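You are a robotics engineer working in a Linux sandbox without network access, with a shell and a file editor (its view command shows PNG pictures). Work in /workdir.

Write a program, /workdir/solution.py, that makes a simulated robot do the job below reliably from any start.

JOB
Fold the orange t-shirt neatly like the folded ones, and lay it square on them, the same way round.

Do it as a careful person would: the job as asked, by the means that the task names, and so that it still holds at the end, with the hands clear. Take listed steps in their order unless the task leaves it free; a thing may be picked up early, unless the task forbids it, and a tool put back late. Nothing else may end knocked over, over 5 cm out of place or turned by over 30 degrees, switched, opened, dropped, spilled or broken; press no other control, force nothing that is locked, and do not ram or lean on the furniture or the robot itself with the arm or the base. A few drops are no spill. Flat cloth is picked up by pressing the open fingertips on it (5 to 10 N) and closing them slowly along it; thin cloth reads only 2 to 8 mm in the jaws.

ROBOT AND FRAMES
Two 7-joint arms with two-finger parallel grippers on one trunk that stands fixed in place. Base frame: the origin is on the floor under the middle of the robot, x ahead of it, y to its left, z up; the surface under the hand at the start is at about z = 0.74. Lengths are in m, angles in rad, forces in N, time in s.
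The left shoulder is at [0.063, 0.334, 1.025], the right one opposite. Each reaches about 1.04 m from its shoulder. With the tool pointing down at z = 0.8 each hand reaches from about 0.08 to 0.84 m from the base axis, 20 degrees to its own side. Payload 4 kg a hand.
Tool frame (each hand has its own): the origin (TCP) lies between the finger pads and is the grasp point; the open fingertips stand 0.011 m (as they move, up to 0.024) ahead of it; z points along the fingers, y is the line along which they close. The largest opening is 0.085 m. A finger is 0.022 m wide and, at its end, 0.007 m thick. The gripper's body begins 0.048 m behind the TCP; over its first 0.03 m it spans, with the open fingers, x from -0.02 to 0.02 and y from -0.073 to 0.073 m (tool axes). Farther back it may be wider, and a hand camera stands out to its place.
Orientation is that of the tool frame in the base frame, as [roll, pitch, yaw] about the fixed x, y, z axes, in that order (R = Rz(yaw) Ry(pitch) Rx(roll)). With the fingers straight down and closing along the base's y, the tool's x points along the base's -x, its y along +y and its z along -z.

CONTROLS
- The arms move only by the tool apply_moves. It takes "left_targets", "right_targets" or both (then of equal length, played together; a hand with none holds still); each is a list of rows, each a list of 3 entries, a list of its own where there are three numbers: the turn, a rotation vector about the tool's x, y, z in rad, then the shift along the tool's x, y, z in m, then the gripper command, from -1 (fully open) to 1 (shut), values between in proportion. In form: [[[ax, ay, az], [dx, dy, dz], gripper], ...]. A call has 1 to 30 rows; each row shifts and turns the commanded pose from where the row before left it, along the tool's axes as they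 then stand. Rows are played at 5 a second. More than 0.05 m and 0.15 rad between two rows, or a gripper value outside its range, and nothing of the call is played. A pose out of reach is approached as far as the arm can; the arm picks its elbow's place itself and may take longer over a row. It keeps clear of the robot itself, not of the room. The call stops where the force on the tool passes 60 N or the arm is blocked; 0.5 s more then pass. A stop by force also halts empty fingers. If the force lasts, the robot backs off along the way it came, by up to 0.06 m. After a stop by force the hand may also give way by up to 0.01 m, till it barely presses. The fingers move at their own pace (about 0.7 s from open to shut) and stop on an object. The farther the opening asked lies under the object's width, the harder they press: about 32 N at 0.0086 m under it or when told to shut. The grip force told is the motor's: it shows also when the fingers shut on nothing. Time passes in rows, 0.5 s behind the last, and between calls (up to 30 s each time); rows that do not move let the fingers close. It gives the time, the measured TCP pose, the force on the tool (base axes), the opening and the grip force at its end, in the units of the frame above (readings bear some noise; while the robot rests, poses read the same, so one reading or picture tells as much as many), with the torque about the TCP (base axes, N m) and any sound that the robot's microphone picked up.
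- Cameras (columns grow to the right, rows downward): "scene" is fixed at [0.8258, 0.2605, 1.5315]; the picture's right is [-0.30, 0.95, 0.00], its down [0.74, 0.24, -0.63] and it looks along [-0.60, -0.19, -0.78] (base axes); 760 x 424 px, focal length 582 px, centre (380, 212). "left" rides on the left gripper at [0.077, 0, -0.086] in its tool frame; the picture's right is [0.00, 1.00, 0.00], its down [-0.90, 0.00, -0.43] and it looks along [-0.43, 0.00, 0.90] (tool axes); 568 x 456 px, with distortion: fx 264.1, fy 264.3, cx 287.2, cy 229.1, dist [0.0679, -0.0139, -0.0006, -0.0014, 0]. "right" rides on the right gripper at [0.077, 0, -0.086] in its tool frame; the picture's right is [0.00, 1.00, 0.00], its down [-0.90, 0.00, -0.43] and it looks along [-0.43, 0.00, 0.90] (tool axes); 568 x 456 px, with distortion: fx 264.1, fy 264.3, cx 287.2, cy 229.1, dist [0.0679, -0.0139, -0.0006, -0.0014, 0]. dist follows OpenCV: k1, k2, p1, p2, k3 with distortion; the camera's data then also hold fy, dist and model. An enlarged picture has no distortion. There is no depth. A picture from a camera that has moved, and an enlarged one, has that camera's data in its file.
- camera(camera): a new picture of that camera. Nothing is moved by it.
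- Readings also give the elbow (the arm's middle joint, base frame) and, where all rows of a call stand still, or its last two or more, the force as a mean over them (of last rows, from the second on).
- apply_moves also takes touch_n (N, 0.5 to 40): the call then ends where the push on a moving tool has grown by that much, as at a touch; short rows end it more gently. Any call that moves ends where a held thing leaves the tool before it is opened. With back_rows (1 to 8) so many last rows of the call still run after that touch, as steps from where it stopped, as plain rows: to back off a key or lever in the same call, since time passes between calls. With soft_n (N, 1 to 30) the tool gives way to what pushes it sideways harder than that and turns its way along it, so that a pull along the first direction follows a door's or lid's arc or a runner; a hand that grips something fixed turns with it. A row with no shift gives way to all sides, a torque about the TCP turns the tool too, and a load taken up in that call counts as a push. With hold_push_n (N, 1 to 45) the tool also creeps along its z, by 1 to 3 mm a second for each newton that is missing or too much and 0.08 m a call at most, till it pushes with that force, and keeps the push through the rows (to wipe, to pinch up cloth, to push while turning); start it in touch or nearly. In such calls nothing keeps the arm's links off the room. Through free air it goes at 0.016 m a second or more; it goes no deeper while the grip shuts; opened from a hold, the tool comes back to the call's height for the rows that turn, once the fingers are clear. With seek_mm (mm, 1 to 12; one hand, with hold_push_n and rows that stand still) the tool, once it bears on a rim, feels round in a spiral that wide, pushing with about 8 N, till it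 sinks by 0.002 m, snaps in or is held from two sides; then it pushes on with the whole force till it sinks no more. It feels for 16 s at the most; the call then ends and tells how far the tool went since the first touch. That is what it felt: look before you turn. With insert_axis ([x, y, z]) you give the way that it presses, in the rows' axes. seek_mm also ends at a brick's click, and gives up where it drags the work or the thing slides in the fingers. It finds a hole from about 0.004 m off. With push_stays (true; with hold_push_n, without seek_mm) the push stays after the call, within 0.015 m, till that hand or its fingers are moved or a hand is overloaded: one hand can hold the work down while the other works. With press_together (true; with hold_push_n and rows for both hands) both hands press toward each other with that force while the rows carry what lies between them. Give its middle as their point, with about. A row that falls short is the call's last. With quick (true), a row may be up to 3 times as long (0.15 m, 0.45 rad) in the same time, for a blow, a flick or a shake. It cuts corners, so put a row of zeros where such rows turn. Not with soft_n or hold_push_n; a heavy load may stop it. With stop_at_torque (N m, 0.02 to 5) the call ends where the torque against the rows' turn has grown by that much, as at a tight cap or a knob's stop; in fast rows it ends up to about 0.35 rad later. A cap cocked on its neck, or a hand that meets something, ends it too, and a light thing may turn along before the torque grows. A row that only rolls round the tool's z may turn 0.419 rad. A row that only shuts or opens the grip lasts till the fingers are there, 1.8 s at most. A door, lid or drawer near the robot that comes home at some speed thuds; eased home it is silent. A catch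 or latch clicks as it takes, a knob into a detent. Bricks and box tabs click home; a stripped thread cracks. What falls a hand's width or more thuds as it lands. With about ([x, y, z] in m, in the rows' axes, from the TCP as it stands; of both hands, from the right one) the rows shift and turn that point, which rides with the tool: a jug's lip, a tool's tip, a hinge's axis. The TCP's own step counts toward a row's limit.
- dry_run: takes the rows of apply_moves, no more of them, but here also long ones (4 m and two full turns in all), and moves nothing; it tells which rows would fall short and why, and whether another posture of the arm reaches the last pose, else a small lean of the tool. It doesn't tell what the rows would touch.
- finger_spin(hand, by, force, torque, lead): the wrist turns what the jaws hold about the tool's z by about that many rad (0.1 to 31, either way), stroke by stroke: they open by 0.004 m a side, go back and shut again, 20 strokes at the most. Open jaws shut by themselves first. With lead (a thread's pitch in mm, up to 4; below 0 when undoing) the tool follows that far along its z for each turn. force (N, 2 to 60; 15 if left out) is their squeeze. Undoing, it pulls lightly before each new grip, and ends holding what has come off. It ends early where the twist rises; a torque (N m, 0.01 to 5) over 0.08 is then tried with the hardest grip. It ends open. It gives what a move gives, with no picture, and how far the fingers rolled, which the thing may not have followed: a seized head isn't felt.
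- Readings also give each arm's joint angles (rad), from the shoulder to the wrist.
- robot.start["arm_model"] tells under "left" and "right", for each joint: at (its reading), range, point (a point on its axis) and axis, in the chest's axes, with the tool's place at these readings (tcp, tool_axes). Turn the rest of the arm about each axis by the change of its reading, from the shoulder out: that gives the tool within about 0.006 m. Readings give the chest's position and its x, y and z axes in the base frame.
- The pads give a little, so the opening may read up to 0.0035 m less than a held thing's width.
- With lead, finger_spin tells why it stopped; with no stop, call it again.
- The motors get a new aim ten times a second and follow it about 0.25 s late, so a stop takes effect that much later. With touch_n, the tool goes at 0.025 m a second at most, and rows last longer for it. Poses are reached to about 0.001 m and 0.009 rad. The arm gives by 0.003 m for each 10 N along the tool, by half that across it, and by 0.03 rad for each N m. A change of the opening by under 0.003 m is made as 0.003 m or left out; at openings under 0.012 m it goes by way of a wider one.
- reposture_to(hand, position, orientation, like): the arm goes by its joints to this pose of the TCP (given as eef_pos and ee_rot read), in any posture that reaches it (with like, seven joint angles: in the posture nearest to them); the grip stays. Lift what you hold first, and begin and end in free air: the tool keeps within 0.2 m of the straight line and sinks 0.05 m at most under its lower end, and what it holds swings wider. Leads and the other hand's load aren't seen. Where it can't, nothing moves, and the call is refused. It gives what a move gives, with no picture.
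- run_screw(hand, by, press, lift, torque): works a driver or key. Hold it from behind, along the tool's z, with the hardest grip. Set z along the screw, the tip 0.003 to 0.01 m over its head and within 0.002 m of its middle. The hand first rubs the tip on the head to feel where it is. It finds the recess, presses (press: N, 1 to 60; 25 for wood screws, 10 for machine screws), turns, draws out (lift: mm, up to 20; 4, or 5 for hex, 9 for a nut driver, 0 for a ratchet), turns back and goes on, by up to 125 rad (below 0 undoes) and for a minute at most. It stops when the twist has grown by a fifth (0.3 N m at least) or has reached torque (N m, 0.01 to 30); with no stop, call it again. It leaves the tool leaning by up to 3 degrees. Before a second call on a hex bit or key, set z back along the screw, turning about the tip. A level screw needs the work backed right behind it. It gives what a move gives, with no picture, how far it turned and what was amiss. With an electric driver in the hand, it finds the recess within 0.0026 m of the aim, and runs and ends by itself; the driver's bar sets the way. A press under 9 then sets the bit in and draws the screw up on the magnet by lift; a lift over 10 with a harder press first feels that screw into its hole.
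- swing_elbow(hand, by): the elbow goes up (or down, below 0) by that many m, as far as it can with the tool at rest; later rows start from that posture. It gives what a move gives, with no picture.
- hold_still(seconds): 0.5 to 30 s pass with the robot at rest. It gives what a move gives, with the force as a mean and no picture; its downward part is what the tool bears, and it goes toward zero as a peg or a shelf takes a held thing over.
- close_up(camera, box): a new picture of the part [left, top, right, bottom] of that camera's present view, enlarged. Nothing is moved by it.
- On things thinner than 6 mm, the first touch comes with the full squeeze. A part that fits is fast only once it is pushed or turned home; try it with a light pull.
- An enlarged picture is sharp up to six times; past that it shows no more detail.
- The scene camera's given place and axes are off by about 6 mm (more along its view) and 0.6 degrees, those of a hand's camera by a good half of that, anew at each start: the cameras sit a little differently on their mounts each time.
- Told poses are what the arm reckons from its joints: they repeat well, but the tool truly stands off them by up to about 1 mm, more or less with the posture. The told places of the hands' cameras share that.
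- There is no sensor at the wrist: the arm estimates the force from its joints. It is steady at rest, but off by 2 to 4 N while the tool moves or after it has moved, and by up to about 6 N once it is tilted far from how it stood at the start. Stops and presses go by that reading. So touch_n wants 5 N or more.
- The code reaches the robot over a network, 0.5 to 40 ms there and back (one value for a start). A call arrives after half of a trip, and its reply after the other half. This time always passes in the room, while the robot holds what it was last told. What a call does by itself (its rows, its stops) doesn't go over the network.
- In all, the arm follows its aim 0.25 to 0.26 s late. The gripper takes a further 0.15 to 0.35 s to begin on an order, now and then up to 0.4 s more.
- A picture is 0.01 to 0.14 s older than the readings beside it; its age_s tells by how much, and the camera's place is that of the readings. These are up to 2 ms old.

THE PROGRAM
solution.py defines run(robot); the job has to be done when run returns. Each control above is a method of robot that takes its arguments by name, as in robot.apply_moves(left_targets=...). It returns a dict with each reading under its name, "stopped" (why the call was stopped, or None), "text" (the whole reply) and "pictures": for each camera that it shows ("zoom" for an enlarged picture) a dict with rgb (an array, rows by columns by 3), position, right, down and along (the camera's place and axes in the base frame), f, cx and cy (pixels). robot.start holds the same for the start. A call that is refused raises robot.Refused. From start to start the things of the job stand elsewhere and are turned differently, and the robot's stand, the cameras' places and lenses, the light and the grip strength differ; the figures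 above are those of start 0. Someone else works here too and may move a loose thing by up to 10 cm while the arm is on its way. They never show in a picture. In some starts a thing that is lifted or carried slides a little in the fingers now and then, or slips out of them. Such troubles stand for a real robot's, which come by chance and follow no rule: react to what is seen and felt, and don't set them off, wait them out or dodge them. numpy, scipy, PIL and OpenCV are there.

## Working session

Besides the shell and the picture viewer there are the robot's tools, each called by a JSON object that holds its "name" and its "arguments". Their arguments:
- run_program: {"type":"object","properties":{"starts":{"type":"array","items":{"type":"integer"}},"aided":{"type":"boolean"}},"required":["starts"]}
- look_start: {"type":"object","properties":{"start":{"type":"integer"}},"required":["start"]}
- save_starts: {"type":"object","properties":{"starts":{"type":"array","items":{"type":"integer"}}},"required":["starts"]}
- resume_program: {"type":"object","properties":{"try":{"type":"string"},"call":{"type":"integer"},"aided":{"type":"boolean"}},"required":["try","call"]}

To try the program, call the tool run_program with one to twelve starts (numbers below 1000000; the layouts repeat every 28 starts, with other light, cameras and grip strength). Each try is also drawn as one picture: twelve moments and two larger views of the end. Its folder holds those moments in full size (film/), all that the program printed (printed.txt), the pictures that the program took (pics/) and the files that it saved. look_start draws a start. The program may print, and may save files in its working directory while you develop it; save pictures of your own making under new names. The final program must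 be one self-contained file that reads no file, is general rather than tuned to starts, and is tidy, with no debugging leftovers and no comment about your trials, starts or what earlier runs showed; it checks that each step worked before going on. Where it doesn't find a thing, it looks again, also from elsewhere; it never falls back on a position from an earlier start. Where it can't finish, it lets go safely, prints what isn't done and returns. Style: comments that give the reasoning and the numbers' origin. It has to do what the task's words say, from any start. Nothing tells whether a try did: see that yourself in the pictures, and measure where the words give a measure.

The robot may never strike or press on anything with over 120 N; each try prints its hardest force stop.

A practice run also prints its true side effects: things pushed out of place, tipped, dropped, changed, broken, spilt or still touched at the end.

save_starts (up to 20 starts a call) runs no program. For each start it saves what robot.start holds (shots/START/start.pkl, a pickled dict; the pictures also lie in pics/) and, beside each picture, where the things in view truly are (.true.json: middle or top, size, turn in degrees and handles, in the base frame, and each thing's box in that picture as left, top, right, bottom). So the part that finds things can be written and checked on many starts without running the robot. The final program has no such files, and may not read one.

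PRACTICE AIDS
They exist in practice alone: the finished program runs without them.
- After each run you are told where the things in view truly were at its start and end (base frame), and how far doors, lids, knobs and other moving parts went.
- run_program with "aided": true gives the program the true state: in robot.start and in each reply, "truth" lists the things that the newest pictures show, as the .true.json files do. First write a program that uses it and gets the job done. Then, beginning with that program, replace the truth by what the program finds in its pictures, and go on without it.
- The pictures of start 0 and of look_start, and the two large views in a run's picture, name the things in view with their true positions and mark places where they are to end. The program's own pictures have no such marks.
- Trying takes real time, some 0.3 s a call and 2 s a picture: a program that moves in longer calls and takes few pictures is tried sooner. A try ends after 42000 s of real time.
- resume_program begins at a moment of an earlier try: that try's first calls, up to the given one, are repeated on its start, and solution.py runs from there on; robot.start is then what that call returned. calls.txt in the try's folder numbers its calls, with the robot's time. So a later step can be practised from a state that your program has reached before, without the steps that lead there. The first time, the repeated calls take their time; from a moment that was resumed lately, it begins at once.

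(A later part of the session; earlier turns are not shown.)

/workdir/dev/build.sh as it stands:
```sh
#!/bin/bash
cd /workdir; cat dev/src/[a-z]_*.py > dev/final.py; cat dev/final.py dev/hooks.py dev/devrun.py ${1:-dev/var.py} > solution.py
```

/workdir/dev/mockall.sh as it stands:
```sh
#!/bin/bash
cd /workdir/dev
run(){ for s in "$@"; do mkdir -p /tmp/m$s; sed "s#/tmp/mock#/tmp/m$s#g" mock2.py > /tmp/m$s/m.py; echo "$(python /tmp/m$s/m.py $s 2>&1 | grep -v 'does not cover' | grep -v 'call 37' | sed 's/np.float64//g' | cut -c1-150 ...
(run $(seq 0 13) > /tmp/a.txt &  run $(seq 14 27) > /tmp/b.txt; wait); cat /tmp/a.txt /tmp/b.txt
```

```bash
cd /workdir/dev; grep -n '^V = ' src/d_job.py; sed -i 's/w=25, keep=1, far=1)/w=25, far=0)/' src/d_job.py; ./build.sh; time ./mockall.sh | cut -c1-260; for s in $(seq 0 27); do echo $s $(grep chosen /tmp/m$s/log.txt) $(grep lean /tmp/m$s/log.txt | tail -1 | cut -c8-); done
```

```text
9:V = dict(over=0.02, k=0.015, base=0.01, w=25, keep=1, far=1)
start 0 time 182 calls 132 releases 4 gap ((0.138), 106) cpu 11   1 right 0.013 0.005 [((0.0), 6, (27.0)), ((0.0), 0, (6.0))  1 left 0.001 0.001 [((0.0), 0, (0.0)), ((0.0), 0, (0.0))  -1 right 0.037 0.007 [((0.0), 0, (0.0)), ((0.0), 0, (0.0))  -1 left 0.032 0.
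  SHORT call 38 phase 1 left 0.004 5 [0.862 0.405 0.849] [-0.09  1.39  0.11  0.03 -0.11  1.47 -1.47] start 1 time 184 calls 133 releases 4 gap ((0.125), 107) cpu 14   1 right 0.008 0.004 [((0.0), 6, (18.0)), ((0.0), 0, (0.0))  1 left 0.0 0.0 [((0.0), 0, (0.0))
start 2 time 179 calls 131 releases 4 gap ((0.132), 105) cpu 10   1 right 0.017 0.004 [((0.0), 6, (33.0)), ((0.0), 0, (12.0))  1 left 0.009 0.009 [((0.0), 0, (0.0)), ((0.0), 0, (0.0))  -1 right 0.034 0.004 [((0.0), 0, (0.0)), ((0.0), 0, (0.0))  -1 left 0.03 0.
start 3 time 178 calls 131 releases 4 gap ((0.138), 105) cpu 10   1 right 0.01 0.004 [((0.0), 6, (24.0)), ((0.0), 0, (3.0))  1 left 0.001 0.001 [((0.0), 0, (0.0)), ((0.0), 0, (0.0))  -1 right 0.034 0.004 [((0.0), 0, (0.0)), ((0.0), 0, (0.0))  -1 left 0.033 0.0
start 4 time 187 calls 134 releases 4 gap ((0.13), 107) cpu 11   1 right 0.011 0.008 [((0.0), 6, (15.0)), ((0.0), 0, (0.0))  1 left 0.0 0.0 [((0.0), 0, (0.0)), ((0.0), 0, (0.0))  -1 right 0.037 0.007 [((0.0), 0, (0.0)), ((0.0), 0, (0.0))  -1 left 0.03 0.0 [((0
  SHORT call 38 phase 1 left 0.005 5 [0.909 0.375 0.847] [-0.05  1.41  0.09  0.03 -0.1   1.3  -1.51] start 5 time 178 calls 131 releases 4 gap ((0.139), 109) cpu 14   1 right 0.009 0.005 [((0.0), 0, (21.0)), ((0.0), 0, (3.0))  1 left 0.0 0.0 [((0.0), 0, (0.0))
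start 6 time 179 calls 131 releases 4 gap ((0.133), 105) cpu 15   1 right 0.116 0.003 [((0.0), 6, (36.0)), ((0.0), -132, (42.0  1 left 0.005 0.005 [((0.0), 0, (0.0)), ((0.0), 0, (0.0))  -1 right 0.035 0.005 [((0.0), 0, (0.0)), ((0.0), 0, (0.0))  -1 left 0.03 0
start 7 time 180 calls 132 releases 4 gap ((0.125), 106) cpu 13   1 right 0.012 0.005 [((0.0), 6, (24.0)), ((0.0), 0, (6.0))  1 left 0.005 0.005 [((0.0), 0, (0.0)), ((0.0), 0, (0.0))  -1 right 0.034 0.004 [((0.0), 0, (0.0)), ((0.0), 0, (0.0))  -1 left 0.031 0.
start 8 time 178 calls 131 releases 4 gap ((0.13), 105) cpu 12   1 right 0.028 0.007 [((0.0), 12, (39.0)), ((0.0), 0, (15.0))  1 left 0.003 0.003 [((0.0), 0, (0.0)), ((0.0), 0, (0.0))  -1 right 0.036 0.006 [((0.0), 0, (0.0)), ((0.0), 0, (0.0))  -1 left 0.033 0
start 9 time 183 calls 132 releases 4 gap ((0.138), 105) cpu 11   1 right 0.016 0.008 [((0.0), 6, (27.0)), ((0.0), 0, (6.0))  1 left 0.0 0.0 [((0.0), 0, (0.0)), ((0.0), 0, (0.0))  -1 right 0.038 0.008 [((0.0), 0, (0.0)), ((0.0), 0, (0.0))  -1 left 0.033 0.003 
start 10 time 183 calls 133 releases 4 gap ((0.127), 123) cpu 12   1 right 0.008 0.004 [((0.0), 6, (18.0)), ((0.0), 0, (0.0))  1 left 0.054 0.054 [((0.0), 0, (0.0)), ((0.0), 0, (0.0))  -1 right 0.034 0.004 [((0.0), 0, (0.0)), ((0.0), 0, (0.0))  -1 left 0.071 0
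start 11 time 185 calls 134 releases 4 gap ((0.136), 111) cpu 13   1 right 0.139 0.003 [((0.05), 48, (60.0)), ((0.0), 0, (0.0))  1 left 0.069 0.004 [((0.0), 0, (0.0)), ((0.0), 36, (60.0))  -1 right 0.045 0.001 [((0.0), 6, (33.0)), ((0.0), 0, (15.0))  -1 left 0
start 12 time 187 calls 134 releases 4 gap ((0.143), 116) cpu 14   1 right 0.006 0.006 [((0.0), 0, (6.0)), ((0.0), 0, (0.0))  1 left 0.018 0.018 [((0.0), 0, (0.0)), ((0.0), 0, (0.0))  -1 right 0.037 0.007 [((0.0), 0, (0.0)), ((0.0), 0, (0.0))  -1 left 0.033 0.
start 13 time 181 calls 132 releases 4 gap ((0.127), 110) cpu 14   1 right 0.016 0.005 [((0.0), 6, (30.0)), ((0.0), 0, (9.0))  1 left 0.03 0.03 [((0.0), 0, (0.0)), ((0.0), 0, (0.0))  -1 right 0.033 0.003 [((0.0), 0, (0.0)), ((0.0), 0, (0.0))  -1 left 0.048 0.0
start 14 time 190 calls 134 releases 4 gap ((0.128), 124) cpu 11   1 right 0.024 0.024 [((0.0), 0, (9.0)), ((0.0), 0, (0.0))  1 left 0.055 0.055 [((0.0), 0, (0.0)), ((0.0), 0, (0.0))  -1 right 0.036 0.006 [((0.0), 0, (0.0)), ((0.0), 0, (0.0))  -1 left 0.058 0.
start 15 time 198 calls 136 releases 4 gap ((0.11), 65) cpu 14   1 right 0.216 0.02 [((0.096), 54, (60.0)), ((0.0), 0, (0.0))  1 left 0.1 0.003 [((0.0), 0, (0.0)), ((0.0), 54, (57.0))  -1 right 0.054 0.003 [((0.0), 12, (39.0)), ((0.0), 0, (15.0)  -1 left 0.054
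start 16 time 189 calls 134 releases 4 gap ((0.132), 112) cpu 13   1 right 0.006 0.005 [((0.0), 0, (9.0)), ((0.0), 0, (0.0))  1 left 0.042 0.042 [((0.0), 0, (0.0)), ((0.0), 0, (0.0))  -1 right 0.035 0.005 [((0.0), 0, (0.0)), ((0.0), 0, (0.0))  -1 left 0.05 0.0
  SHORT call 38 phase 1 left 0.004 5 [0.862 0.392 0.848] [-0.08  1.39  0.11  0.03 -0.11  1.47 -1.49]   SHORT call 38 phase 1 right 0.003 5 [ 0.861 -0.127  0.849] [ 0.25  1.39  0.2   0.03 -0.2   1.39 -1.81] start 17 time 186 calls 133 releases 4 gap ((0.127), 1
start 18 time 185 calls 133 releases 4 gap ((0.13), 111) cpu 13   1 right 0.003 0.003 [((0.0), 0, (3.0)), ((0.0), 0, (0.0))  1 left 0.086 0.086 [((0.0), 0, (0.0)), ((0.0), 0, (0.0))  -1 right 0.034 0.004 [((0.0), 0, (0.0)), ((0.0), 0, (0.0))  -1 left 0.094 0.0
start 19 time 189 calls 133 releases 4 gap ((0.146), 115) cpu 16   1 right 0.104 0.004 [((0.0), 54, (60.0)), ((0.0), 0, (0.0))  1 left 0.12 0.001 [((0.0), 0, (0.0)), ((0.0), 66, (48.0))  -1 right 0.036 0.003 [((0.0), 6, (15.0)), ((0.0), 0, (0.0))  -1 left 0.03
start 20 time 191 calls 134 releases 4 gap ((0.132), 116) cpu 14   1 right 0.007 0.007 [((0.0), 0, (0.0)), ((0.0), 0, (0.0))  1 left 0.061 0.061 [((0.0), 0, (0.0)), ((0.0), 0, (0.0))  -1 right 0.039 0.009 [((0.0), 0, (0.0)), ((0.0), 0, (0.0))  -1 left 0.069 0.
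start 21 time 189 calls 134 releases 4 gap ((0.134), 112) cpu 12   1 right 0.007 0.007 [((0.0), 0, (0.0)), ((0.0), 0, (0.0))  1 left 0.054 0.054 [((0.0), 0, (0.0)), ((0.0), 0, (0.0))  -1 right 0.037 0.007 [((0.0), 0, (0.0)), ((0.0), 0, (0.0))  -1 left 0.069 0.
start 22 time 191 calls 134 releases 4 gap ((0.129), 124) cpu 11   1 right 0.005 0.005 [((0.0), 0, (0.0)), ((0.0), 0, (0.0))  1 left 0.033 0.033 [((0.0), 0, (0.0)), ((0.0), 0, (0.0))  -1 right 0.036 0.006 [((0.0), 0, (0.0)), ((0.0), 0, (0.0))  -1 left 0.04 0.0
  SHORT call 38 phase 1 left 0.004 5 [0.907 0.377 0.847] [-0.06  1.41  0.09  0.03 -0.09  1.31 -1.51] start 23 time 180 calls 131 releases 4 gap ((0.141), 109) cpu 10   1 right 0.011 0.006 [((0.0), 0, (21.0)), ((0.0), 0, (3.0))  1 left 0.0 0.0 [((0.0), 0, (0.0)
  SHORT call 38 phase 1 left 0.004 5 [0.862 0.407 0.849] [-0.1   1.39  0.09  0.03 -0.1   1.47 -1.47] start 24 time 185 calls 133 releases 4 gap ((0.127), 107) cpu 14   1 right 0.009 0.005 [((0.0), 6, (18.0)), ((0.0), 0, (0.0))  1 left 0.003 0.003 [((0.0), 0, (
  SHORT call 38 phase 1 left 0.005 5 [0.955 0.429 0.846] [-0.11  1.44  0.07  0.03 -0.08  1.09 -1.46] start 25 time 177 calls 131 releases 4 gap ((0.129), 105) cpu 14   1 right 0.035 0.004 [((0.0), 6, (39.0)), ((0.0), -24, (15.0)  1 left 0.004 0.004 [((0.0), 0,
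start 26 time 182 calls 132 releases 4 gap ((0.132), 105) cpu 14   1 right 0.007 0.005 [((0.0), 0, (12.0)), ((0.0), 0, (0.0))  1 left 0.104 0.104 [((0.0), 0, (0.0)), ((0.0), 0, (0.0))  -1 right 0.035 0.005 [((0.0), 0, (0.0)), ((0.0), 0, (0.0))  -1 left 0.12 0.
start 27 time 183 calls 133 releases 4 gap ((0.134), 107) cpu 12   1 right 0.119 0.007 [((0.0), 6, (36.0)), ((0.0), -132, (42.0  1 left 0.005 0.005 [((0.0), 0, (0.0)), ((0.0), 0, (0.0))  -1 right 0.036 0.006 [((0.0), 0, (0.0)), ((0.0), 0, (0.0))  -1 left 0.034
0 chosen 1 left right 0.0 0 2/0 5/0 8/0 5/0 5/0 0/0 0/0 5/0 14/0 9/2 0/6 0/6 0/6 | 0/2 0/0 0/0 0/0 0/0 0/0 | 0/0 0/0 0/0 0/0 0/0 0/0 0/0 |
1 chosen 1 left right 0.0 0 0/0 2/0 5/0 2/0 2/0 0/0 0/0 5/0 12/0 12/0 9/3 12/3 15/3 | 12/0 0/0 0/0 0/0 0/0 0/0 | 0/0 0/0 0/0 0/0 0/0 0/0 0/0 |
2 chosen 1 left right 0.0 0 8/2 8/2 8/2 8/2 5/1 0/0 0/0 0/0 0/2 0/6 0/6 -8/3 -8/3 -15/0 | -6/0 0/0 0/0 0/0 0/0 0/0 | 0/0 0/0 0/0 0/0 0/0 0/0 0/0 |
3 chosen 1 left right 0.0 0 0/0 5/0 5/0 5/0 2/0 0/0 0/0 5/0 18/0 18/3 0/6 0/6 0/6 | 0/3 0/0 0/0 0/0 0/0 0/0 | 0/0 0/0 0/0 0/0 0/0 0/0 0/0 |
4 chosen 1 left right 0.0 0 0/0 0/0 2/0 2/0 0/0 0/0 0/0 0/0 5/0 0/8 0/8 -3/6 -12/2 -8/3 | -6/0 0/0 0/0 0/0 0/0 0/0 | 0/0 0/0 0/0 0/0 0/0 0/0 0/-2 |
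5 chosen 1 left right 0.0 0 0/0 5/0 5/0 2/0 2/0 0/0 0/0 2/0 14/0 0/6 0/6 0/6 0/6 | 0/2 0/0 0/0 0/0 0/0 0/0 | 0/0 0/0 0/0 0/0 0/0 0/0 0/0 |
6 chosen 1 left right 0.0 0 5/1 8/2 11/3 11/3 8/2 0/0 0/0 2/0 8/0 0/6 0/6 -14/2 -12/2 -12/2 | -9/0 0/0 0/0 0/0 0/0 0/0 | 0/0 0/0 0/0 0/0 0/0 0/0 0/0 |
7 chosen 1 left right 0.0 0 5/0 5/0 5/0 2/0 0/0 0/0 0/0 5/0 12/2 0/6 0/6 0/6 0/6 | 0/3 0/0 0/0 0/0 0/0 0/0 | 0/0 0/0 0/0 0/0 0/0 0/0 0/0 |
8 chosen 1 left right 0.0 0 8/0 11/0 11/0 11/0 8/0 2/0 2/0 5/0 11/0 11/0 8/3 11/2 0/6 | 11/0 0/0 0/0 0/0 0/0 0/0 | 0/0 0/0 0/0 0/0 0/0 0/0 0/0 |
9 chosen 1 left right 0.0 0 2/0 5/1 8/1 5/1 2/0 0/0 0/0 0/0 5/0 3/6 0/8 -2/6 -2/6 -2/6 | -8/0 0/0 0/0 0/0 0/0 0/0 | 0/0 0/0 0/0 0/0 0/0 0/0 -3/0 |
10 chosen 1 right left 0.0 0 0/0 -2/0 -2/0 -2/0 -5/0 -5/0 -11/0 -26/1 -39/3 -45/3 -51/3 -53/2 -53/2 | -53/2 -53/2 -57/3 -60/0 -63/3 -63/3 | -53/2 -41/3 -36/0 -27/0 -18/0 -12/0 -2/0 |
11 chosen -1 left right 21.0 12 16/18 16/18 16/18 19/17 19/17 18/18 14/19 13/20 4/20 4/20 4/20 4/20 | 4/20 4/20 4/20 4/20 7/20 10/20 | 4/20 4/20 4/20 4/20 4/20 4/20 4/20 |
12 chosen 1 right left 0.0 0 0/0 0/0 0/0 0/0 0/0 0/0 -5/0 -17/0 -33/0 -39/3 -45/2 -48/3 -48/3 | -48/0 -48/3 -48/3 -50/2 -54/3 -54/0 | -45/2 -36/0 -27/0 -17/0 -12/0 -2/0 0/0 |
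13 chosen 1 right left 9.0 0 1/8 1/8 -1/9 -1/9 -4/9 -2/9 -2/9 -17/9 -33/9 -39/8 -41/11 -45/11 -45/11 | -45/9 -45/9 -45/11 -45/11 -48/11 -48/11 | -39/12 -33/9 -21/8 -18/9 -12/8 -8/9 -5/8 |
14 chosen 1 right left 0.0 0 0/0 0/0 0/0 0/0 -2/-1 -8/-2 -17/-3 -26/-3 -47/-6 -65/-5 -81/-8 -78/-6 -78/-3 -75/-5 | -75/-5 -72/-5 -72/-5 -78/-3 -84/0 -84/0 | -75/0 -63/-2 -51/-3 -42/-2 -33/-2 -27/-3 -24/0 |
15 chosen -1 right left 15.0 0 -5/14 -5/14 -5/14 -5/14 -5/14 -1/14 0/14 0/15 0/15 0/15 -2/15 -2/15 | -2/15 0/15 0/15 0/15 0/15 0/15 | 0/15 0/15 0/15 0/15 -2/15 -2/15 -6/15 |
16 chosen 1 right left 0.0 0 0/0 0/0 0/0 0/0 -2/0 -5/0 -11/0 -23/0 -33/0 -41/0 -51/0 -51/0 -54/0 | -54/0 -54/0 -60/0 -63/0 -66/0 -66/3 | -57/0 -45/0 -36/0 -26/0 -21/0 -15/0 -9/0 |
17 chosen 1 left right 0.0 0 0/0 2/0 5/1 2/0 0/0 0/0 0/0 2/0 2/6 0/8 0/8 -6/6 -6/6 | -11/0 0/0 0/0 0/0 0/0 0/0 | 0/0 0/0 0/0 0/0 0/0 11/0 -15/0 |
18 chosen 1 right left 0.0 0 0/0 0/0 0/0 0/0 -2/0 -8/0 -14/0 -26/0 -39/0 -48/0 -53/2 -57/3 -59/0 | -59/0 -63/0 -65/0 -72/0 -81/2 -83/6 | -65/3 -54/0 -41/2 -36/0 -27/0 -20/0 -15/0 |
19 chosen -1 left right 0.0 0 5/0 8/0 14/0 17/0 20/0 17/0 14/0 17/0 14/0 12/0 12/0 12/0 | 6/0 0/0 0/0 3/0 9/0 9/0 | 6/0 3/0 0/0 0/0 0/0 0/0 0/0 |
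20 chosen 1 right left 0.0 0 0/0 0/0 0/0 0/0 0/0 -5/0 -11/0 -23/0 -35/0 -45/0 -50/0 -57/0 -57/-2 | -57/-2 -60/0 -63/-2 -65/0 -69/0 -69/3 | -57/2 -47/0 -39/0 -29/0 -20/0 -15/0 -8/0 |
21 chosen 1 right left 0.0 0 0/0 0/0 0/0 0/0 0/0 0/0 -8/1 -23/1 -39/2 -45/3 -51/3 -53/3 -53/3 | -53/3 -53/3 -56/0 -57/3 -63/3 -63/3 | -53/3 -42/3 -36/0 -27/0 -17/0 -12/0 -3/0 |
22 chosen 1 right left 0.0 0 0/0 0/0 0/0 0/0 0/0 -2/0 -11/0 -20/0 -33/0 -41/-2 -63/-2 -53/-2 -57/-2 | -65/-2 -65/-2 -69/-2 -62/-5 -65/0 -65/0 | -57/0 -45/0 -35/0 -26/0 -20/0 -14/0 -9/0 |
23 chosen 1 left right 0.0 0 0/0 5/0 5/0 2/0 2/0 0/0 0/0 2/0 11/0 14/0 0/6 0/6 0/6 | 0/3 0/0 0/0 0/0 0/0 0/0 | 0/0 0/0 0/0 0/0 0/0 0/0 0/0 |
24 chosen 1 left right 0.0 0 2/0 2/0 5/0 5/0 2/0 0/0 0/0 2/0 11/0 14/0 0/5 0/5 0/5 | 0/2 0/0 0/0 0/0 0/0 0/0 | 0/0 0/0 0/0 0/0 0/0 0/0 0/0 |
25 chosen 1 left right 0.0 0 8/0 11/0 11/0 8/0 8/0 2/0 5/0 8/0 15/0 15/0 12/2 18/2 0/6 | 0/2 0/0 0/0 0/0 0/0 0/0 | 0/0 0/0 0/0 0/0 0/0 0/0 0/0 |
26 chosen 1 right left 0.0 0 -2/0 -2/0 -5/0 -5/0 -8/0 -11/0 -20/0 -32/0 -41/0 -48/2 -57/2 -59/2 -62/0 | -59/2 -62/2 -69/0 -72/2 -84/2 -84/6 | -69/2 -53/2 -45/0 -39/0 -29/0 -23/0 -14/0 |
27 chosen 1 left right 0.0 0 5/0 8/1 11/1 11/1 8/1 0/0 0/0 2/0 14/0 14/2 0/6 0/6 0/6 | 0/2 0/0 0/0 0/0 0/0 0/0 | 0/0 0/0 0/0 0/0 0/0 0/0 0/0 |
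real	3m8.860s
user	5m54.928s
sys	0m11.721s
```

{"name": "run_program", "arguments": {"starts": [13,20,21,10,12,14,16,18,22,26,11,25], "aided": true}}

```text
start 13: the program ran to its end; ended at 223 s after 128 calls; force stops 0; side effects: none; picture: runs/031_start13/film.png
truly, at the start (base frame, m): orange t-shirt middle [0.569, 0.112, 0.764], its own corners (two of the hem, then the upper outer ends) [[0.416, 0.204, 0.742], [0.355, 0.113, 0.755], [0.624, -0.077, 0.741], [0.499, 0.199, 0.775]], the middle of its top edge [0.724, 0.111, 0.742], 27% lying open; folded orange t-shirt middle [0.618, -0.347, 0.769], turned -98.0 degrees; folded orange t-shirt middle [0.621, -0.358, 0.749], turned -101.0 degrees
truly, at the end (base frame, m): orange t-shirt middle [0.592, -0.353, 0.794], its own corners (two of the hem, then the upper outer ends) [[0.754, -0.312, 0.781], [0.735, -0.388, 0.781], [0.656, -0.363, 0.78], [0.614, -0.383, 0.807]], the middle of its top edge [0.76, -0.372, 0.781], 26% lying open; folded orange t-shirt middle [0.618, -0.347, 0.769], turned -98.0 degrees
The shirt lies folded on the pile.

start 20: the program ran to its end; ended at 234 s after 129 calls; force stops 0; side effects: none; picture: runs/031_start20/film.png
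truly, at the start (base frame, m): orange t-shirt middle [0.472, -0.022, 0.764], its own corners (two of the hem, then the upper outer ends) [[0.326, 0.081, 0.742], [0.259, -0.006, 0.755], [0.513, -0.215, 0.741], [0.408, 0.07, 0.775]], the middle of its top edge [0.626, -0.034, 0.742], 27% lying open; folded orange t-shirt middle [0.497, -0.461, 0.769], turned -91.0 degrees; folded orange t-shirt middle [0.503, -0.472, 0.749], turned -94.0 degrees
truly, at the end (base frame, m): orange t-shirt middle [0.474, -0.468, 0.792], its own corners (two of the hem, then the upper outer ends) [[0.631, -0.394, 0.781], [0.622, -0.482, 0.784], [0.544, -0.45, 0.78], [0.518, -0.466, 0.803]], the middle of its top edge [0.648, -0.466, 0.781], 27% lying open; folded orange t-shirt middle [0.497, -0.461, 0.769], turned -91.0 degrees
The shirt lies folded on the pile.

start 21: the program ran to its end; ended at 237 s after 129 calls; force stops 0; side effects: none; picture: runs/031_start21/film.png
truly, at the start (base frame, m): orange t-shirt middle [0.49, -0.027, 0.764], its own corners (two of the hem, then the upper outer ends) [[0.34, 0.071, 0.742], [0.276, -0.019, 0.755], [0.537, -0.218, 0.741], [0.422, 0.063, 0.775]], the middle of its top edge [0.644, -0.033, 0.742], 27% lying open; folded orange t-shirt middle [0.507, -0.449, 0.769], turned -103.0 degrees; folded orange t-shirt middle [0.509, -0.454, 0.749], turned -105.0 degrees
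truly, at the end (base frame, m): orange t-shirt middle [0.481, -0.448, 0.792], its own corners (two of the hem, then the upper outer ends) [[0.61, -0.455, 0.781], [0.609, -0.543, 0.782], [0.546, -0.472, 0.784], [0.53, -0.478, 0.804]], the middle of its top edge [0.656, -0.486, 0.781], 29% lying open; folded orange t-shirt middle [0.507, -0.449, 0.769], turned -103.0 degrees
The shirt lies folded on the pile.

start 10: the program ran to its end; ended at 237 s after 128 calls; force stops 0; side effects: none; picture: runs/031_start10/film.png
truly, at the start (base frame, m): orange t-shirt middle [0.55, 0.036, 0.764], its own corners (two of the hem, then the upper outer ends) [[0.4, 0.134, 0.742], [0.336, 0.044, 0.755], [0.598, -0.155, 0.741], [0.482, 0.126, 0.775]], the middle of its top edge [0.704, 0.03, 0.742], 27% lying open; folded orange t-shirt middle [0.571, -0.409, 0.769], turned -99.0 degrees; folded orange t-shirt middle [0.574, -0.419, 0.749], turned -101.0 degrees
truly, at the end (base frame, m): orange t-shirt middle [0.552, -0.409, 0.793], its own corners (two of the hem, then the upper outer ends) [[0.691, -0.363, 0.781], [0.684, -0.433, 0.781], [0.635, -0.423, 0.78], [0.62, -0.445, 0.805]], the middle of its top edge [0.722, -0.44, 0.781], 27% lying open; folded orange t-shirt middle [0.571, -0.409, 0.769], turned -99.0 degrees
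The shirt lies folded on the pile.

start 12: the program ran to its end; ended at 144 s after 76 calls; force stops 0; side effects: none; picture: runs/031_start12/film.png
truly, at the start (base frame, m): orange t-shirt middle [0.484, 0.038, 0.764], its own corners (two of the hem, then the upper outer ends) [[0.342, 0.148, 0.742], [0.271, 0.064, 0.755], [0.516, -0.156, 0.741], [0.424, 0.133, 0.775]], the middle of its top edge [0.637, 0.02, 0.742], 27% lying open; folded orange t-shirt middle [0.505, -0.408, 0.769], turned -102.0 degrees; folded orange t-shirt middle [0.506, -0.414, 0.749], turned -105.0 degrees
truly, at the end (base frame, m): orange t-shirt middle [0.599, 0.053, 0.748], its own corners (two of the hem, then the upper outer ends) [[0.24, 0.235, 0.743], [0.311, 0.013, 0.744], [0.787, -0.141, 0.741], [0.754, 0.221, 0.741]], the middle of its top edge [0.896, 0.059, 0.746], 68% lying open; folded orange t-shirt middle [0.505, -0.408, 0.769], turned -102.0 degrees
The shirt is not ready for double; beginning anew.
TROUBLE dev stop

start 14: the program ran to its end; ended at 227 s after 128 calls; force stops 0; side effects: none; picture: runs/031_start14/film.png
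truly, at the start (base frame, m): orange t-shirt middle [0.508, -0.006, 0.764], its own corners (two of the hem, then the upper outer ends) [[0.359, 0.094, 0.742], [0.294, 0.005, 0.755], [0.553, -0.197, 0.741], [0.441, 0.085, 0.775]], the middle of its top edge [0.662, -0.013, 0.742], 27% lying open; folded orange t-shirt middle [0.53, -0.454, 0.769], turned -69.0 degrees; folded orange t-shirt middle [0.534, -0.464, 0.749], turned -72.0 degrees
truly, at the end (base frame, m): orange t-shirt middle [0.517, -0.461, 0.792], its own corners (two of the hem, then the upper outer ends) [[0.609, -0.354, 0.783], [0.655, -0.439, 0.785], [0.583, -0.44, 0.78], [0.595, -0.473, 0.807]], the middle of its top edge [0.686, -0.4, 0.781], 29% lying open; folded orange t-shirt middle [0.53, -0.454, 0.769], turned -69.0 degrees
The shirt lies folded on the pile.

start 16: the program ran to its end; ended at 237 s after 129 calls; force stops 0; side effects: none; picture: runs/031_start16/film.png
truly, at the start (base frame, m): orange t-shirt middle [0.521, -0.011, 0.764], its own corners (two of the hem, then the upper outer ends) [[0.364, 0.077, 0.742], [0.306, -0.016, 0.755], [0.581, -0.198, 0.741], [0.447, 0.075, 0.775]], the middle of its top edge [0.675, -0.006, 0.742], 27% lying open; folded orange t-shirt middle [0.531, -0.421, 0.769], turned -84.0 degrees; folded orange t-shirt middle [0.536, -0.423, 0.749], turned -87.0 degrees
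truly, at the end (base frame, m): orange t-shirt middle [0.511, -0.428, 0.793], its own corners (two of the hem, then the upper outer ends) [[0.649, -0.353, 0.782], [0.647, -0.432, 0.781], [0.576, -0.426, 0.785], [0.571, -0.422, 0.807]], the middle of its top edge [0.689, -0.414, 0.781], 28% lying open; folded orange t-shirt middle [0.531, -0.421, 0.769], turned -84.0 degrees
The shirt lies folded on the pile.

start 18: the program ran to its end; ended at 234 s after 131 calls; force stops 0; side effects: none; picture: runs/031_start18/film.png
truly, at the start (base frame, m): orange t-shirt middle [0.544, 0.0, 0.764], its own corners (two of the hem, then the upper outer ends) [[0.406, 0.116, 0.742], [0.332, 0.035, 0.755], [0.568, -0.195, 0.741], [0.487, 0.098, 0.775]], the middle of its top edge [0.696, -0.024, 0.742], 27% lying open; folded orange t-shirt middle [0.564, -0.453, 0.769], turned -83.0 degrees; folded orange t-shirt middle [0.569, -0.453, 0.749], turned -85.0 degrees
truly, at the end (base frame, m): orange t-shirt middle [0.55, -0.465, 0.792], its own corners (two of the hem, then the upper outer ends) [[0.671, -0.372, 0.781], [0.685, -0.482, 0.781], [0.623, -0.452, 0.78], [0.614, -0.482, 0.804]], the middle of its top edge [0.728, -0.441, 0.781], 30% lying open; folded orange t-shirt middle [0.564, -0.453, 0.769], turned -83.0 degrees
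The shirt lies folded on the pile.

start 22: the program ran to its end; ended at 234 s after 128 calls; force stops 0; side effects: none; picture: runs/031_start22/film.png
truly, at the start (base frame, m): orange t-shirt middle [0.476, 0.006, 0.764], its own corners (two of the hem, then the upper outer ends) [[0.317, 0.089, 0.742], [0.262, -0.007, 0.755], [0.543, -0.179, 0.741], [0.4, 0.089, 0.775]], the middle of its top edge [0.63, 0.016, 0.742], 27% lying open; folded orange t-shirt middle [0.5, -0.43, 0.769], turned -85.0 degrees; folded orange t-shirt middle [0.505, -0.433, 0.749], turned -87.0 degrees
truly, at the end (base frame, m): orange t-shirt middle [0.482, -0.443, 0.792], its own corners (two of the hem, then the upper outer ends) [[0.61, -0.375, 0.781], [0.625, -0.474, 0.781], [0.548, -0.458, 0.78], [0.551, -0.467, 0.803]], the middle of its top edge [0.659, -0.419, 0.781], 29% lying open; folded orange t-shirt middle [0.5, -0.43, 0.769], turned -85.0 degrees
The shirt lies folded on the pile.

start 26: the program ran to its end; ended at 228 s after 128 calls; force stops 0; side effects: none; picture: runs/031_start26/film.png
truly, at the start (base frame, m): orange t-shirt middle [0.592, -0.063, 0.764], its own corners (two of the hem, then the upper outer ends) [[0.449, 0.046, 0.742], [0.379, -0.038, 0.755], [0.625, -0.256, 0.741], [0.531, 0.032, 0.775]], the middle of its top edge [0.745, -0.08, 0.742], 27% lying open; folded orange t-shirt middle [0.567, -0.469, 0.769], turned -91.0 degrees
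truly, at the end (base frame, m): orange t-shirt middle [0.542, -0.475, 0.793], its own corners (two of the hem, then the upper outer ends) [[0.689, -0.412, 0.781], [0.693, -0.498, 0.781], [0.612, -0.467, 0.78], [0.605, -0.503, 0.805]], the middle of its top edge [0.712, -0.473, 0.781], 27% lying open; folded orange t-shirt middle [0.567, -0.469, 0.769], turned -91.0 degrees
The shirt lies folded on the pile.

start 11: the program ran to its end; ended at 232 s after 132 calls; force stops 0; side effects: none; picture: runs/031_start11/film.png
truly, at the start (base frame, m): orange t-shirt middle [0.61, 0.335, 0.764], its own corners (two of the hem, then the upper outer ends) [[0.457, 0.43, 0.742], [0.395, 0.339, 0.755], [0.661, 0.145, 0.741], [0.54, 0.424, 0.775]], the middle of its top edge [0.764, 0.332, 0.742], 27% lying open; folded orange t-shirt middle [0.615, -0.103, 0.769], turned -99.0 degrees; folded orange t-shirt middle [0.618, -0.113, 0.749], turned -101.0 degrees
truly, at the end (base frame, m): orange t-shirt middle [0.609, -0.11, 0.791], its own corners (two of the hem, then the upper outer ends) [[0.753, -0.072, 0.782], [0.73, -0.179, 0.781], [0.667, -0.095, 0.79], [0.666, -0.107, 0.78]], the middle of its top edge [0.789, -0.15, 0.781], 30% lying open; folded orange t-shirt middle [0.615, -0.103, 0.769], turned -99.0 degrees
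The shirt lies folded on the pile.

start 25: the program ran to its end; ended at 266 s after 151 calls; force stops 0; side effects: none; picture: runs/031_start25/film.png
truly, at the start (base frame, m): orange t-shirt middle [0.568, 0.157, 0.764], its own corners (two of the hem, then the upper outer ends) [[0.412, 0.247, 0.742], [0.354, 0.154, 0.755], [0.626, -0.031, 0.741], [0.495, 0.243, 0.775]], the middle of its top edge [0.722, 0.16, 0.742], 27% lying open; folded orange t-shirt middle [0.56, -0.287, 0.769], turned -92.0 degrees; folded orange t-shirt middle [0.566, -0.298, 0.749], turned -94.0 degrees
truly, at the end (base frame, m): orange t-shirt middle [0.553, 0.11, 0.748], its own corners (two of the hem, then the upper outer ends) [[0.71, 0.337, 0.75], [0.655, -0.1, 0.741], [0.63, -0.138, 0.751], [0.622, 0.351, 0.771]], the middle of its top edge [0.731, 0.11, 0.742], 46% lying open; folded orange t-shirt middle [0.56, -0.287, 0.769], turned -92.0 degrees
In fold_onto_pile: the arms cannot follow the path.
In fold_onto_pile: the arms cannot follow the path.
TROUBLE dev stop
```

```bash
cd /workdir; python dev/lean.py 031; python dev/fin.py 031; cp v/p.jpg v/p1.jpg; cat dev/trace.py | head -30; python dev/trace.py 031 | cut -c1-330
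```

```text
 10 r fwd   23 side    1 tip ( 113, 457) | l fwd    1 side  -54 tip (-161, 427) | neck-slR   99 neck-slL  113 neck  171 slR   71 neck below far tip  111 hemR  142
 11 l fwd   44 side  -20 tip (  94, 455) | r fwd    9 side    3 tip (-161, 449) | neck-slR  119 neck-slL  114 neck  171 slR   52 neck below far tip   96 hemR  133
 13 r fwd   32 side    3 tip ( 120, 463) | l fwd   21 side  -43 tip (-144, 434) | neck-slR  112 neck-slL  126 neck  155 slR   43 neck below far tip  106 hemR  136
 14 r fwd   16 side   -9 tip ( 105, 453) | l fwd  -12 side  -77 tip (-162, 430) | neck-slR  122 neck-slL  116 neck  177 slR   55 neck below far tip  104 hemR  135
 16 r fwd   19 side   -4 tip ( 119, 460) | l fwd    0 side  -54 tip (-161, 434) | neck-slR  119 neck-slL  122 neck  169 slR   50 neck below far tip  103 hemR  134
 18 r fwd   23 side   -7 tip ( 105, 460) | l fwd   -0 side  -60 tip (-162, 436) | neck-slR  111 neck-slL  117 neck  175 slR   64 neck below far tip  104 hemR  129
 20 r fwd   16 side   -3 tip ( 122, 456) | l fwd  -10 side  -59 tip (-156, 430) | neck-slR  114 neck-slL  135 neck  169 slR   55 neck below far tip  105 hemR  151
 21 r fwd   16 side   -1 tip ( 103, 457) | l fwd    1 side  -53 tip (-165, 430) | neck-slR  117 neck-slL  123 neck  175 slR   58 neck below far tip  104 hemR  138
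 22 r fwd   15 side   -4 tip ( 105, 463) | l fwd   -6 side  -66 tip (-163, 436) | neck-slR  117 neck-slL  115 neck  170 slR   54 neck below far tip  104 hemR  133
 26 r fwd   25 side   -5 tip ( 122, 456) | l fwd    6 side  -59 tip (-154, 426) | neck-slR  114 neck-slL  121 neck  162 slR   48 neck below far tip  107 hemR  145
# trace.py RUN [starts]: hands and cloth corners in the last step, in the pile's frame (ahead, left of right edge, height over 0.779)
import sys,re,ast
exec(open('/workdir/dev/fin.py').read().split("if __name__")[0])
for d in sorted(glob.glob(f'/workdir/runs/{sys.argv[1]}_start*'),key=lambda d:int(d.split('start')[1])):
    s=d.split('start')[1]
    if len(sys.argv)>2 and s not in sys.argv[2:]: continue
    T=open(d+'/log.txt').read()
    if '>> fold_onto_pile' not in T or 'option' not in T: continue
    pile=pile_from_log(d); print('==',s,np.round(pile.origin,3),round(pile.heading,1),pile.length,pile.width,pile.top)
    def f(p):
        a,l=pile.local(np.array(p[:2])); return f'({a*1000:4.0f},{(l+pile.width/2)*1000:4.0f},{(p[2]-0.779)*1000:4.0f})'
    L=T[T.rindex('>> fold_onto_pile'):]; L=L[L.index('>> carry'):].split('\n'); hands=''
    for l in L:
        m=re.match(r'(#\d+).* l (\[.*?\]).* r (\[.*?\])',l)
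        if m: hands=m[1]+' L'+f(eval(m[2]))+' R'+f(eval(m[3]))
        if l.startswith('       T'):
            t=ast.literal_eval(l.strip()[2:]); print(hands,'hemL',f(t['own_corners'][0]),'hemR',f(t['own_corners'][1]),'slR',f(t['own_corners'][2]),'slL',f(t['own_corners'][3]),'neck',f(t['neck']))
== 10 [ 0.564 -0.41 ] -8.5 0.354 0.275 0.769
#110 L(-161, 166, 441) R( 104, 147, 479) hemL ( 135, 161, 406) hemR ( 142, 148,  88) slR (  71, 134,   2) slL (  58, 176, 287) neck ( 171, 120, 346)
#114 L(-163,  -0, 242) R( 102, -20, 279) hemL ( 118,   3, 208) hemR ( 122, 133,   8) slR (  72, 135,   1) slL (  56,  27,  99) neck ( 154, -50, 137)
#118 L(-162, 250,  38) R( 101, 251,  38) hemL ( 118, 204,   2) hemR ( 122, 132,   2) slR (  72, 136,   1) slL (  61, 112,  25) neck ( 160, 133,   2)
#122 L(-163, 280,  71) R( 102, 281,  73) hemL ( 119, 203,   2) hemR ( 122, 132,   2) slR (  72, 135,   1) slL (  61, 111,  26) neck ( 161, 131,   2)
== 11 [ 0.609 -0.111] -8.4 0.353 0.275 0.774
#114 L(  78, 135, 471) R(-164, 128, 473) hemL ( 132, 134, 109) hemR ( 133, 128, 400) slR (  52,  78, 299) slL (  57, 150,   2) neck ( 171, 150, 359)
#118 L(  94, 298, 283) R(-162, 290, 271) hemL ( 137, 197,   3) hemR ( 138, 296, 196) slR (  54, 253,  96) slL (  56, 150,   1) neck ( 181, 326, 160)
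#122 L(  91,  34,  43) R(-161,  30,  42) hemL ( 137, 197,   3) hemR ( 130,  88,   2) slR (  54, 162,  12) slL (  56, 150,   1) neck ( 184, 125,   2)
#126 L(  93,   5,  76) R(-165,  -3,  75) hemL ( 137, 197,   3) hemR ( 130,  88,   2) slR (  55, 162,  11) slL (  56, 150,   1) neck ( 184, 125,   2)
== 13 [ 0.614 -0.358] -7.9 0.353 0.274 0.773
#110 L(-150, 167, 450) R( 108, 147, 483) hemL ( 143, 160, 404) hemR ( 136, 141,  95) slR (  43, 135,   4) slL (  28, 179, 278) neck ( 155, 136, 357)
#114 L(-152,  -2, 251) R( 119, -19, 283) hemL ( 133,  -7, 199) hemR ( 123, 123,   5) slR (  42, 137,   5) slL (  33,   1,  82) neck ( 148, -40, 153)
#118 L(-149, 251,  43) R( 117, 247,  40) hemL ( 132, 203,   2) hemR ( 124, 124,   2) slR (  42, 138,   1) slL (   3, 113,  28) neck ( 146, 144,   4)
#122 L(-150, 282,  77) R( 116, 276,  73) hemL ( 132, 202,   2) hemR ( 124, 124,   2) slR (  42, 138,   1) slL (   3, 112,  28) neck ( 147, 143,   2)
== 14 [ 0.53  -0.455] 20.6 0.357 0.274 0.771
#110 L(-160, 171, 435) R(  99, 152, 476) hemL ( 121, 154, 399) hemR ( 135, 147,  97) slR (  55, 131,   1) slL (  61, 163, 273) neck ( 177, 139, 349)
#114 L(-166,   5, 229) R(  98, -20, 277) hemL ( 112, -13, 198) hemR ( 125,  97,  26) slR (  55, 132,   2) slL (  57,   1,  78) neck ( 172, -33, 145)
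#118 L(-165, 256,  42) R(  97, 250,  40) hemL ( 110, 205,   4) hemR ( 123, 109,   6) slR (  55, 132,   1) slL (  54,  98,  28) neck ( 164, 134,   2)
#122 L(-165, 286,  75) R(  97, 281,  74) hemL ( 109, 204,   4) hemR ( 123, 108,   6) slR (  55, 132,   1) slL (  55,  97,  28) neck ( 165, 134,   2)
== 16 [ 0.529 -0.424] 5.2 0.353 0.275 0.774
#111 L(-161, 168, 448) R( 111, 148, 483) hemL ( 138, 156, 401) hemR ( 134, 136,  91) slR (  50, 134,  10) slL (  47, 186, 287) neck ( 169, 120, 357)
#115 L(-162,   2, 246) R( 112, -18, 284) hemL ( 124,   5, 201) hemR ( 120, 103,  24) slR (  45, 129,   8) slL (  46,  19,  91) neck ( 162, -37, 147)
#119 L(-159, 251,  43) R( 110, 250,  41) hemL ( 126, 199,   2) hemR ( 117, 119,   2) slR (  47, 131,   6) slL (  42, 137,  27) neck ( 159, 135,   2)
#123 L(-161, 283,  74) R( 109, 280,  77) hemL ( 126, 197,   3) hemR ( 117, 119,   2) slR (  47, 131,   6) slL (  42, 136,  28) neck ( 160, 133,   2)
== 18 [ 0.56  -0.459] 6.5 0.355 0.276 0.773
#113 L(-162, 172, 448) R(  96, 150, 482) hemL ( 135, 163, 412) hemR ( 129, 145,  94) slR (  64, 137,   5) slL (  58, 172, 285) neck ( 175, 123, 356)
#117 L(-163,   3, 239) R( 103, -19, 284) hemL ( 130,  -3, 209) hemR ( 128,  80,  26) slR (  64, 138,   1) slL (  55,   2,  89) neck ( 171, -51, 149)
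#121 L(-168, 255,  40) R( 102, 253,  39) hemL ( 120, 212,   1) hemR ( 122, 101,   2) slR (  63, 138,   1) slL (  51, 110,  25) neck ( 168, 138,   2)
#125 L(-168, 286,  71) R( 102, 283,  74) hemL ( 120, 212,   2) hemR ( 122, 101,   2) slR (  63, 138,   1) slL (  51, 109,  25) neck ( 169, 137,   2)
== 20 [ 0.489 -0.466] -0.8 0.356 0.278 0.769
#111 L(-153, 168, 442) R( 115, 147, 479) hemL ( 153, 163, 408) hemR ( 151, 149,  86) slR (  55, 156,   1) slL (  35, 168, 274) neck ( 169, 128, 351)
#115 L(-162,   2, 244) R( 113, -20, 282) hemL ( 136,   7, 209) hemR ( 131, 112,  13) slR (  55, 155,   2) slL (  29,   2,  81) neck ( 156, -31, 146)
#119 L(-161, 254,  40) R( 114, 254,  36) hemL ( 141, 213,   2) hemR ( 133, 125,   4) slR (  55, 156,   1) slL (  30, 141,  23) neck ( 158, 142,   2)
#123 L(-162, 286,  68) R( 114, 285,  71) hemL ( 141, 213,   2) hemR ( 133, 125,   5) slR (  55, 156,   1) slL (  29, 139,  24) neck ( 159, 141,   2)
== 21 [ 0.498 -0.45 ] -12.0 0.355 0.278 0.768
#111 L(-165, 166, 444) R(  97, 145, 480) hemL ( 126, 149, 363) hemR ( 138, 145, 120) slR (  58, 128,  14) slL (  51, 191, 280) neck ( 175, 126, 353)
#115 L(-167,   0, 246) R(  99, -19, 280) hemL ( 118, -13, 157) hemR ( 130,  73,  10) slR (  53, 127,   8) slL (  38,  31,  84) neck ( 169, -31, 144)
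#119 L(-167, 253,  37) R(  96, 251,  37) hemL ( 111, 156,   2) hemR ( 128,  71,   3) slR (  52, 127,   5) slL (  37, 119,  25) neck ( 162, 137,   2)
#123 L(-167, 284,  67) R(  96, 283,  71) hemL ( 111, 157,   2) hemR ( 128,  71,   3) slR (  52, 127,   5) slL (  37, 118,  25) neck ( 162, 137,   2)
== 22 [ 0.5   -0.439] 5.6 0.354 0.279 0.775
#110 L(-162, 166, 446) R(  99, 147, 486) hemL ( 128, 158, 387) hemR ( 133, 157, 110) slR (  54, 122,   4) slL (  55, 188, 283) neck ( 170, 143, 359)
#114 L(-165,   2, 249) R( 102, -18, 289) hemL ( 121,  -3, 188) hemR ( 120,  89,  11) slR (  46, 116,   5) slL (  47,  30,  90) neck ( 164, -31, 154)
#118 L(-163, 257,  41) R( 100, 254,  41) hemL ( 116, 192,   2) hemR ( 121,  92,   1) slR (  46, 116,   1) slL (  49, 108,  24) neck ( 160, 145,   2)
#122 L(-164, 286,  75) R( 100, 284,  76) hemL ( 116, 192,   2) hemR ( 121,  92,   2) slR (  46, 116,   1) slL (  48, 107,  24) neck ( 160, 144,   2)
== 25 [ 0.562 -0.285] -1.2 0.353 0.276 0.775Traceback (most recent call last):
  File "/workdir/dev/trace.py", line 12, in <module>
    L=T[T.rindex('>> fold_onto_pile'):]; L=L[L.index('>> carry'):].split('\n'); hands=''
                                             ~~~~~~~^^^^^^^^^^^^
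ValueError: substring not found
```

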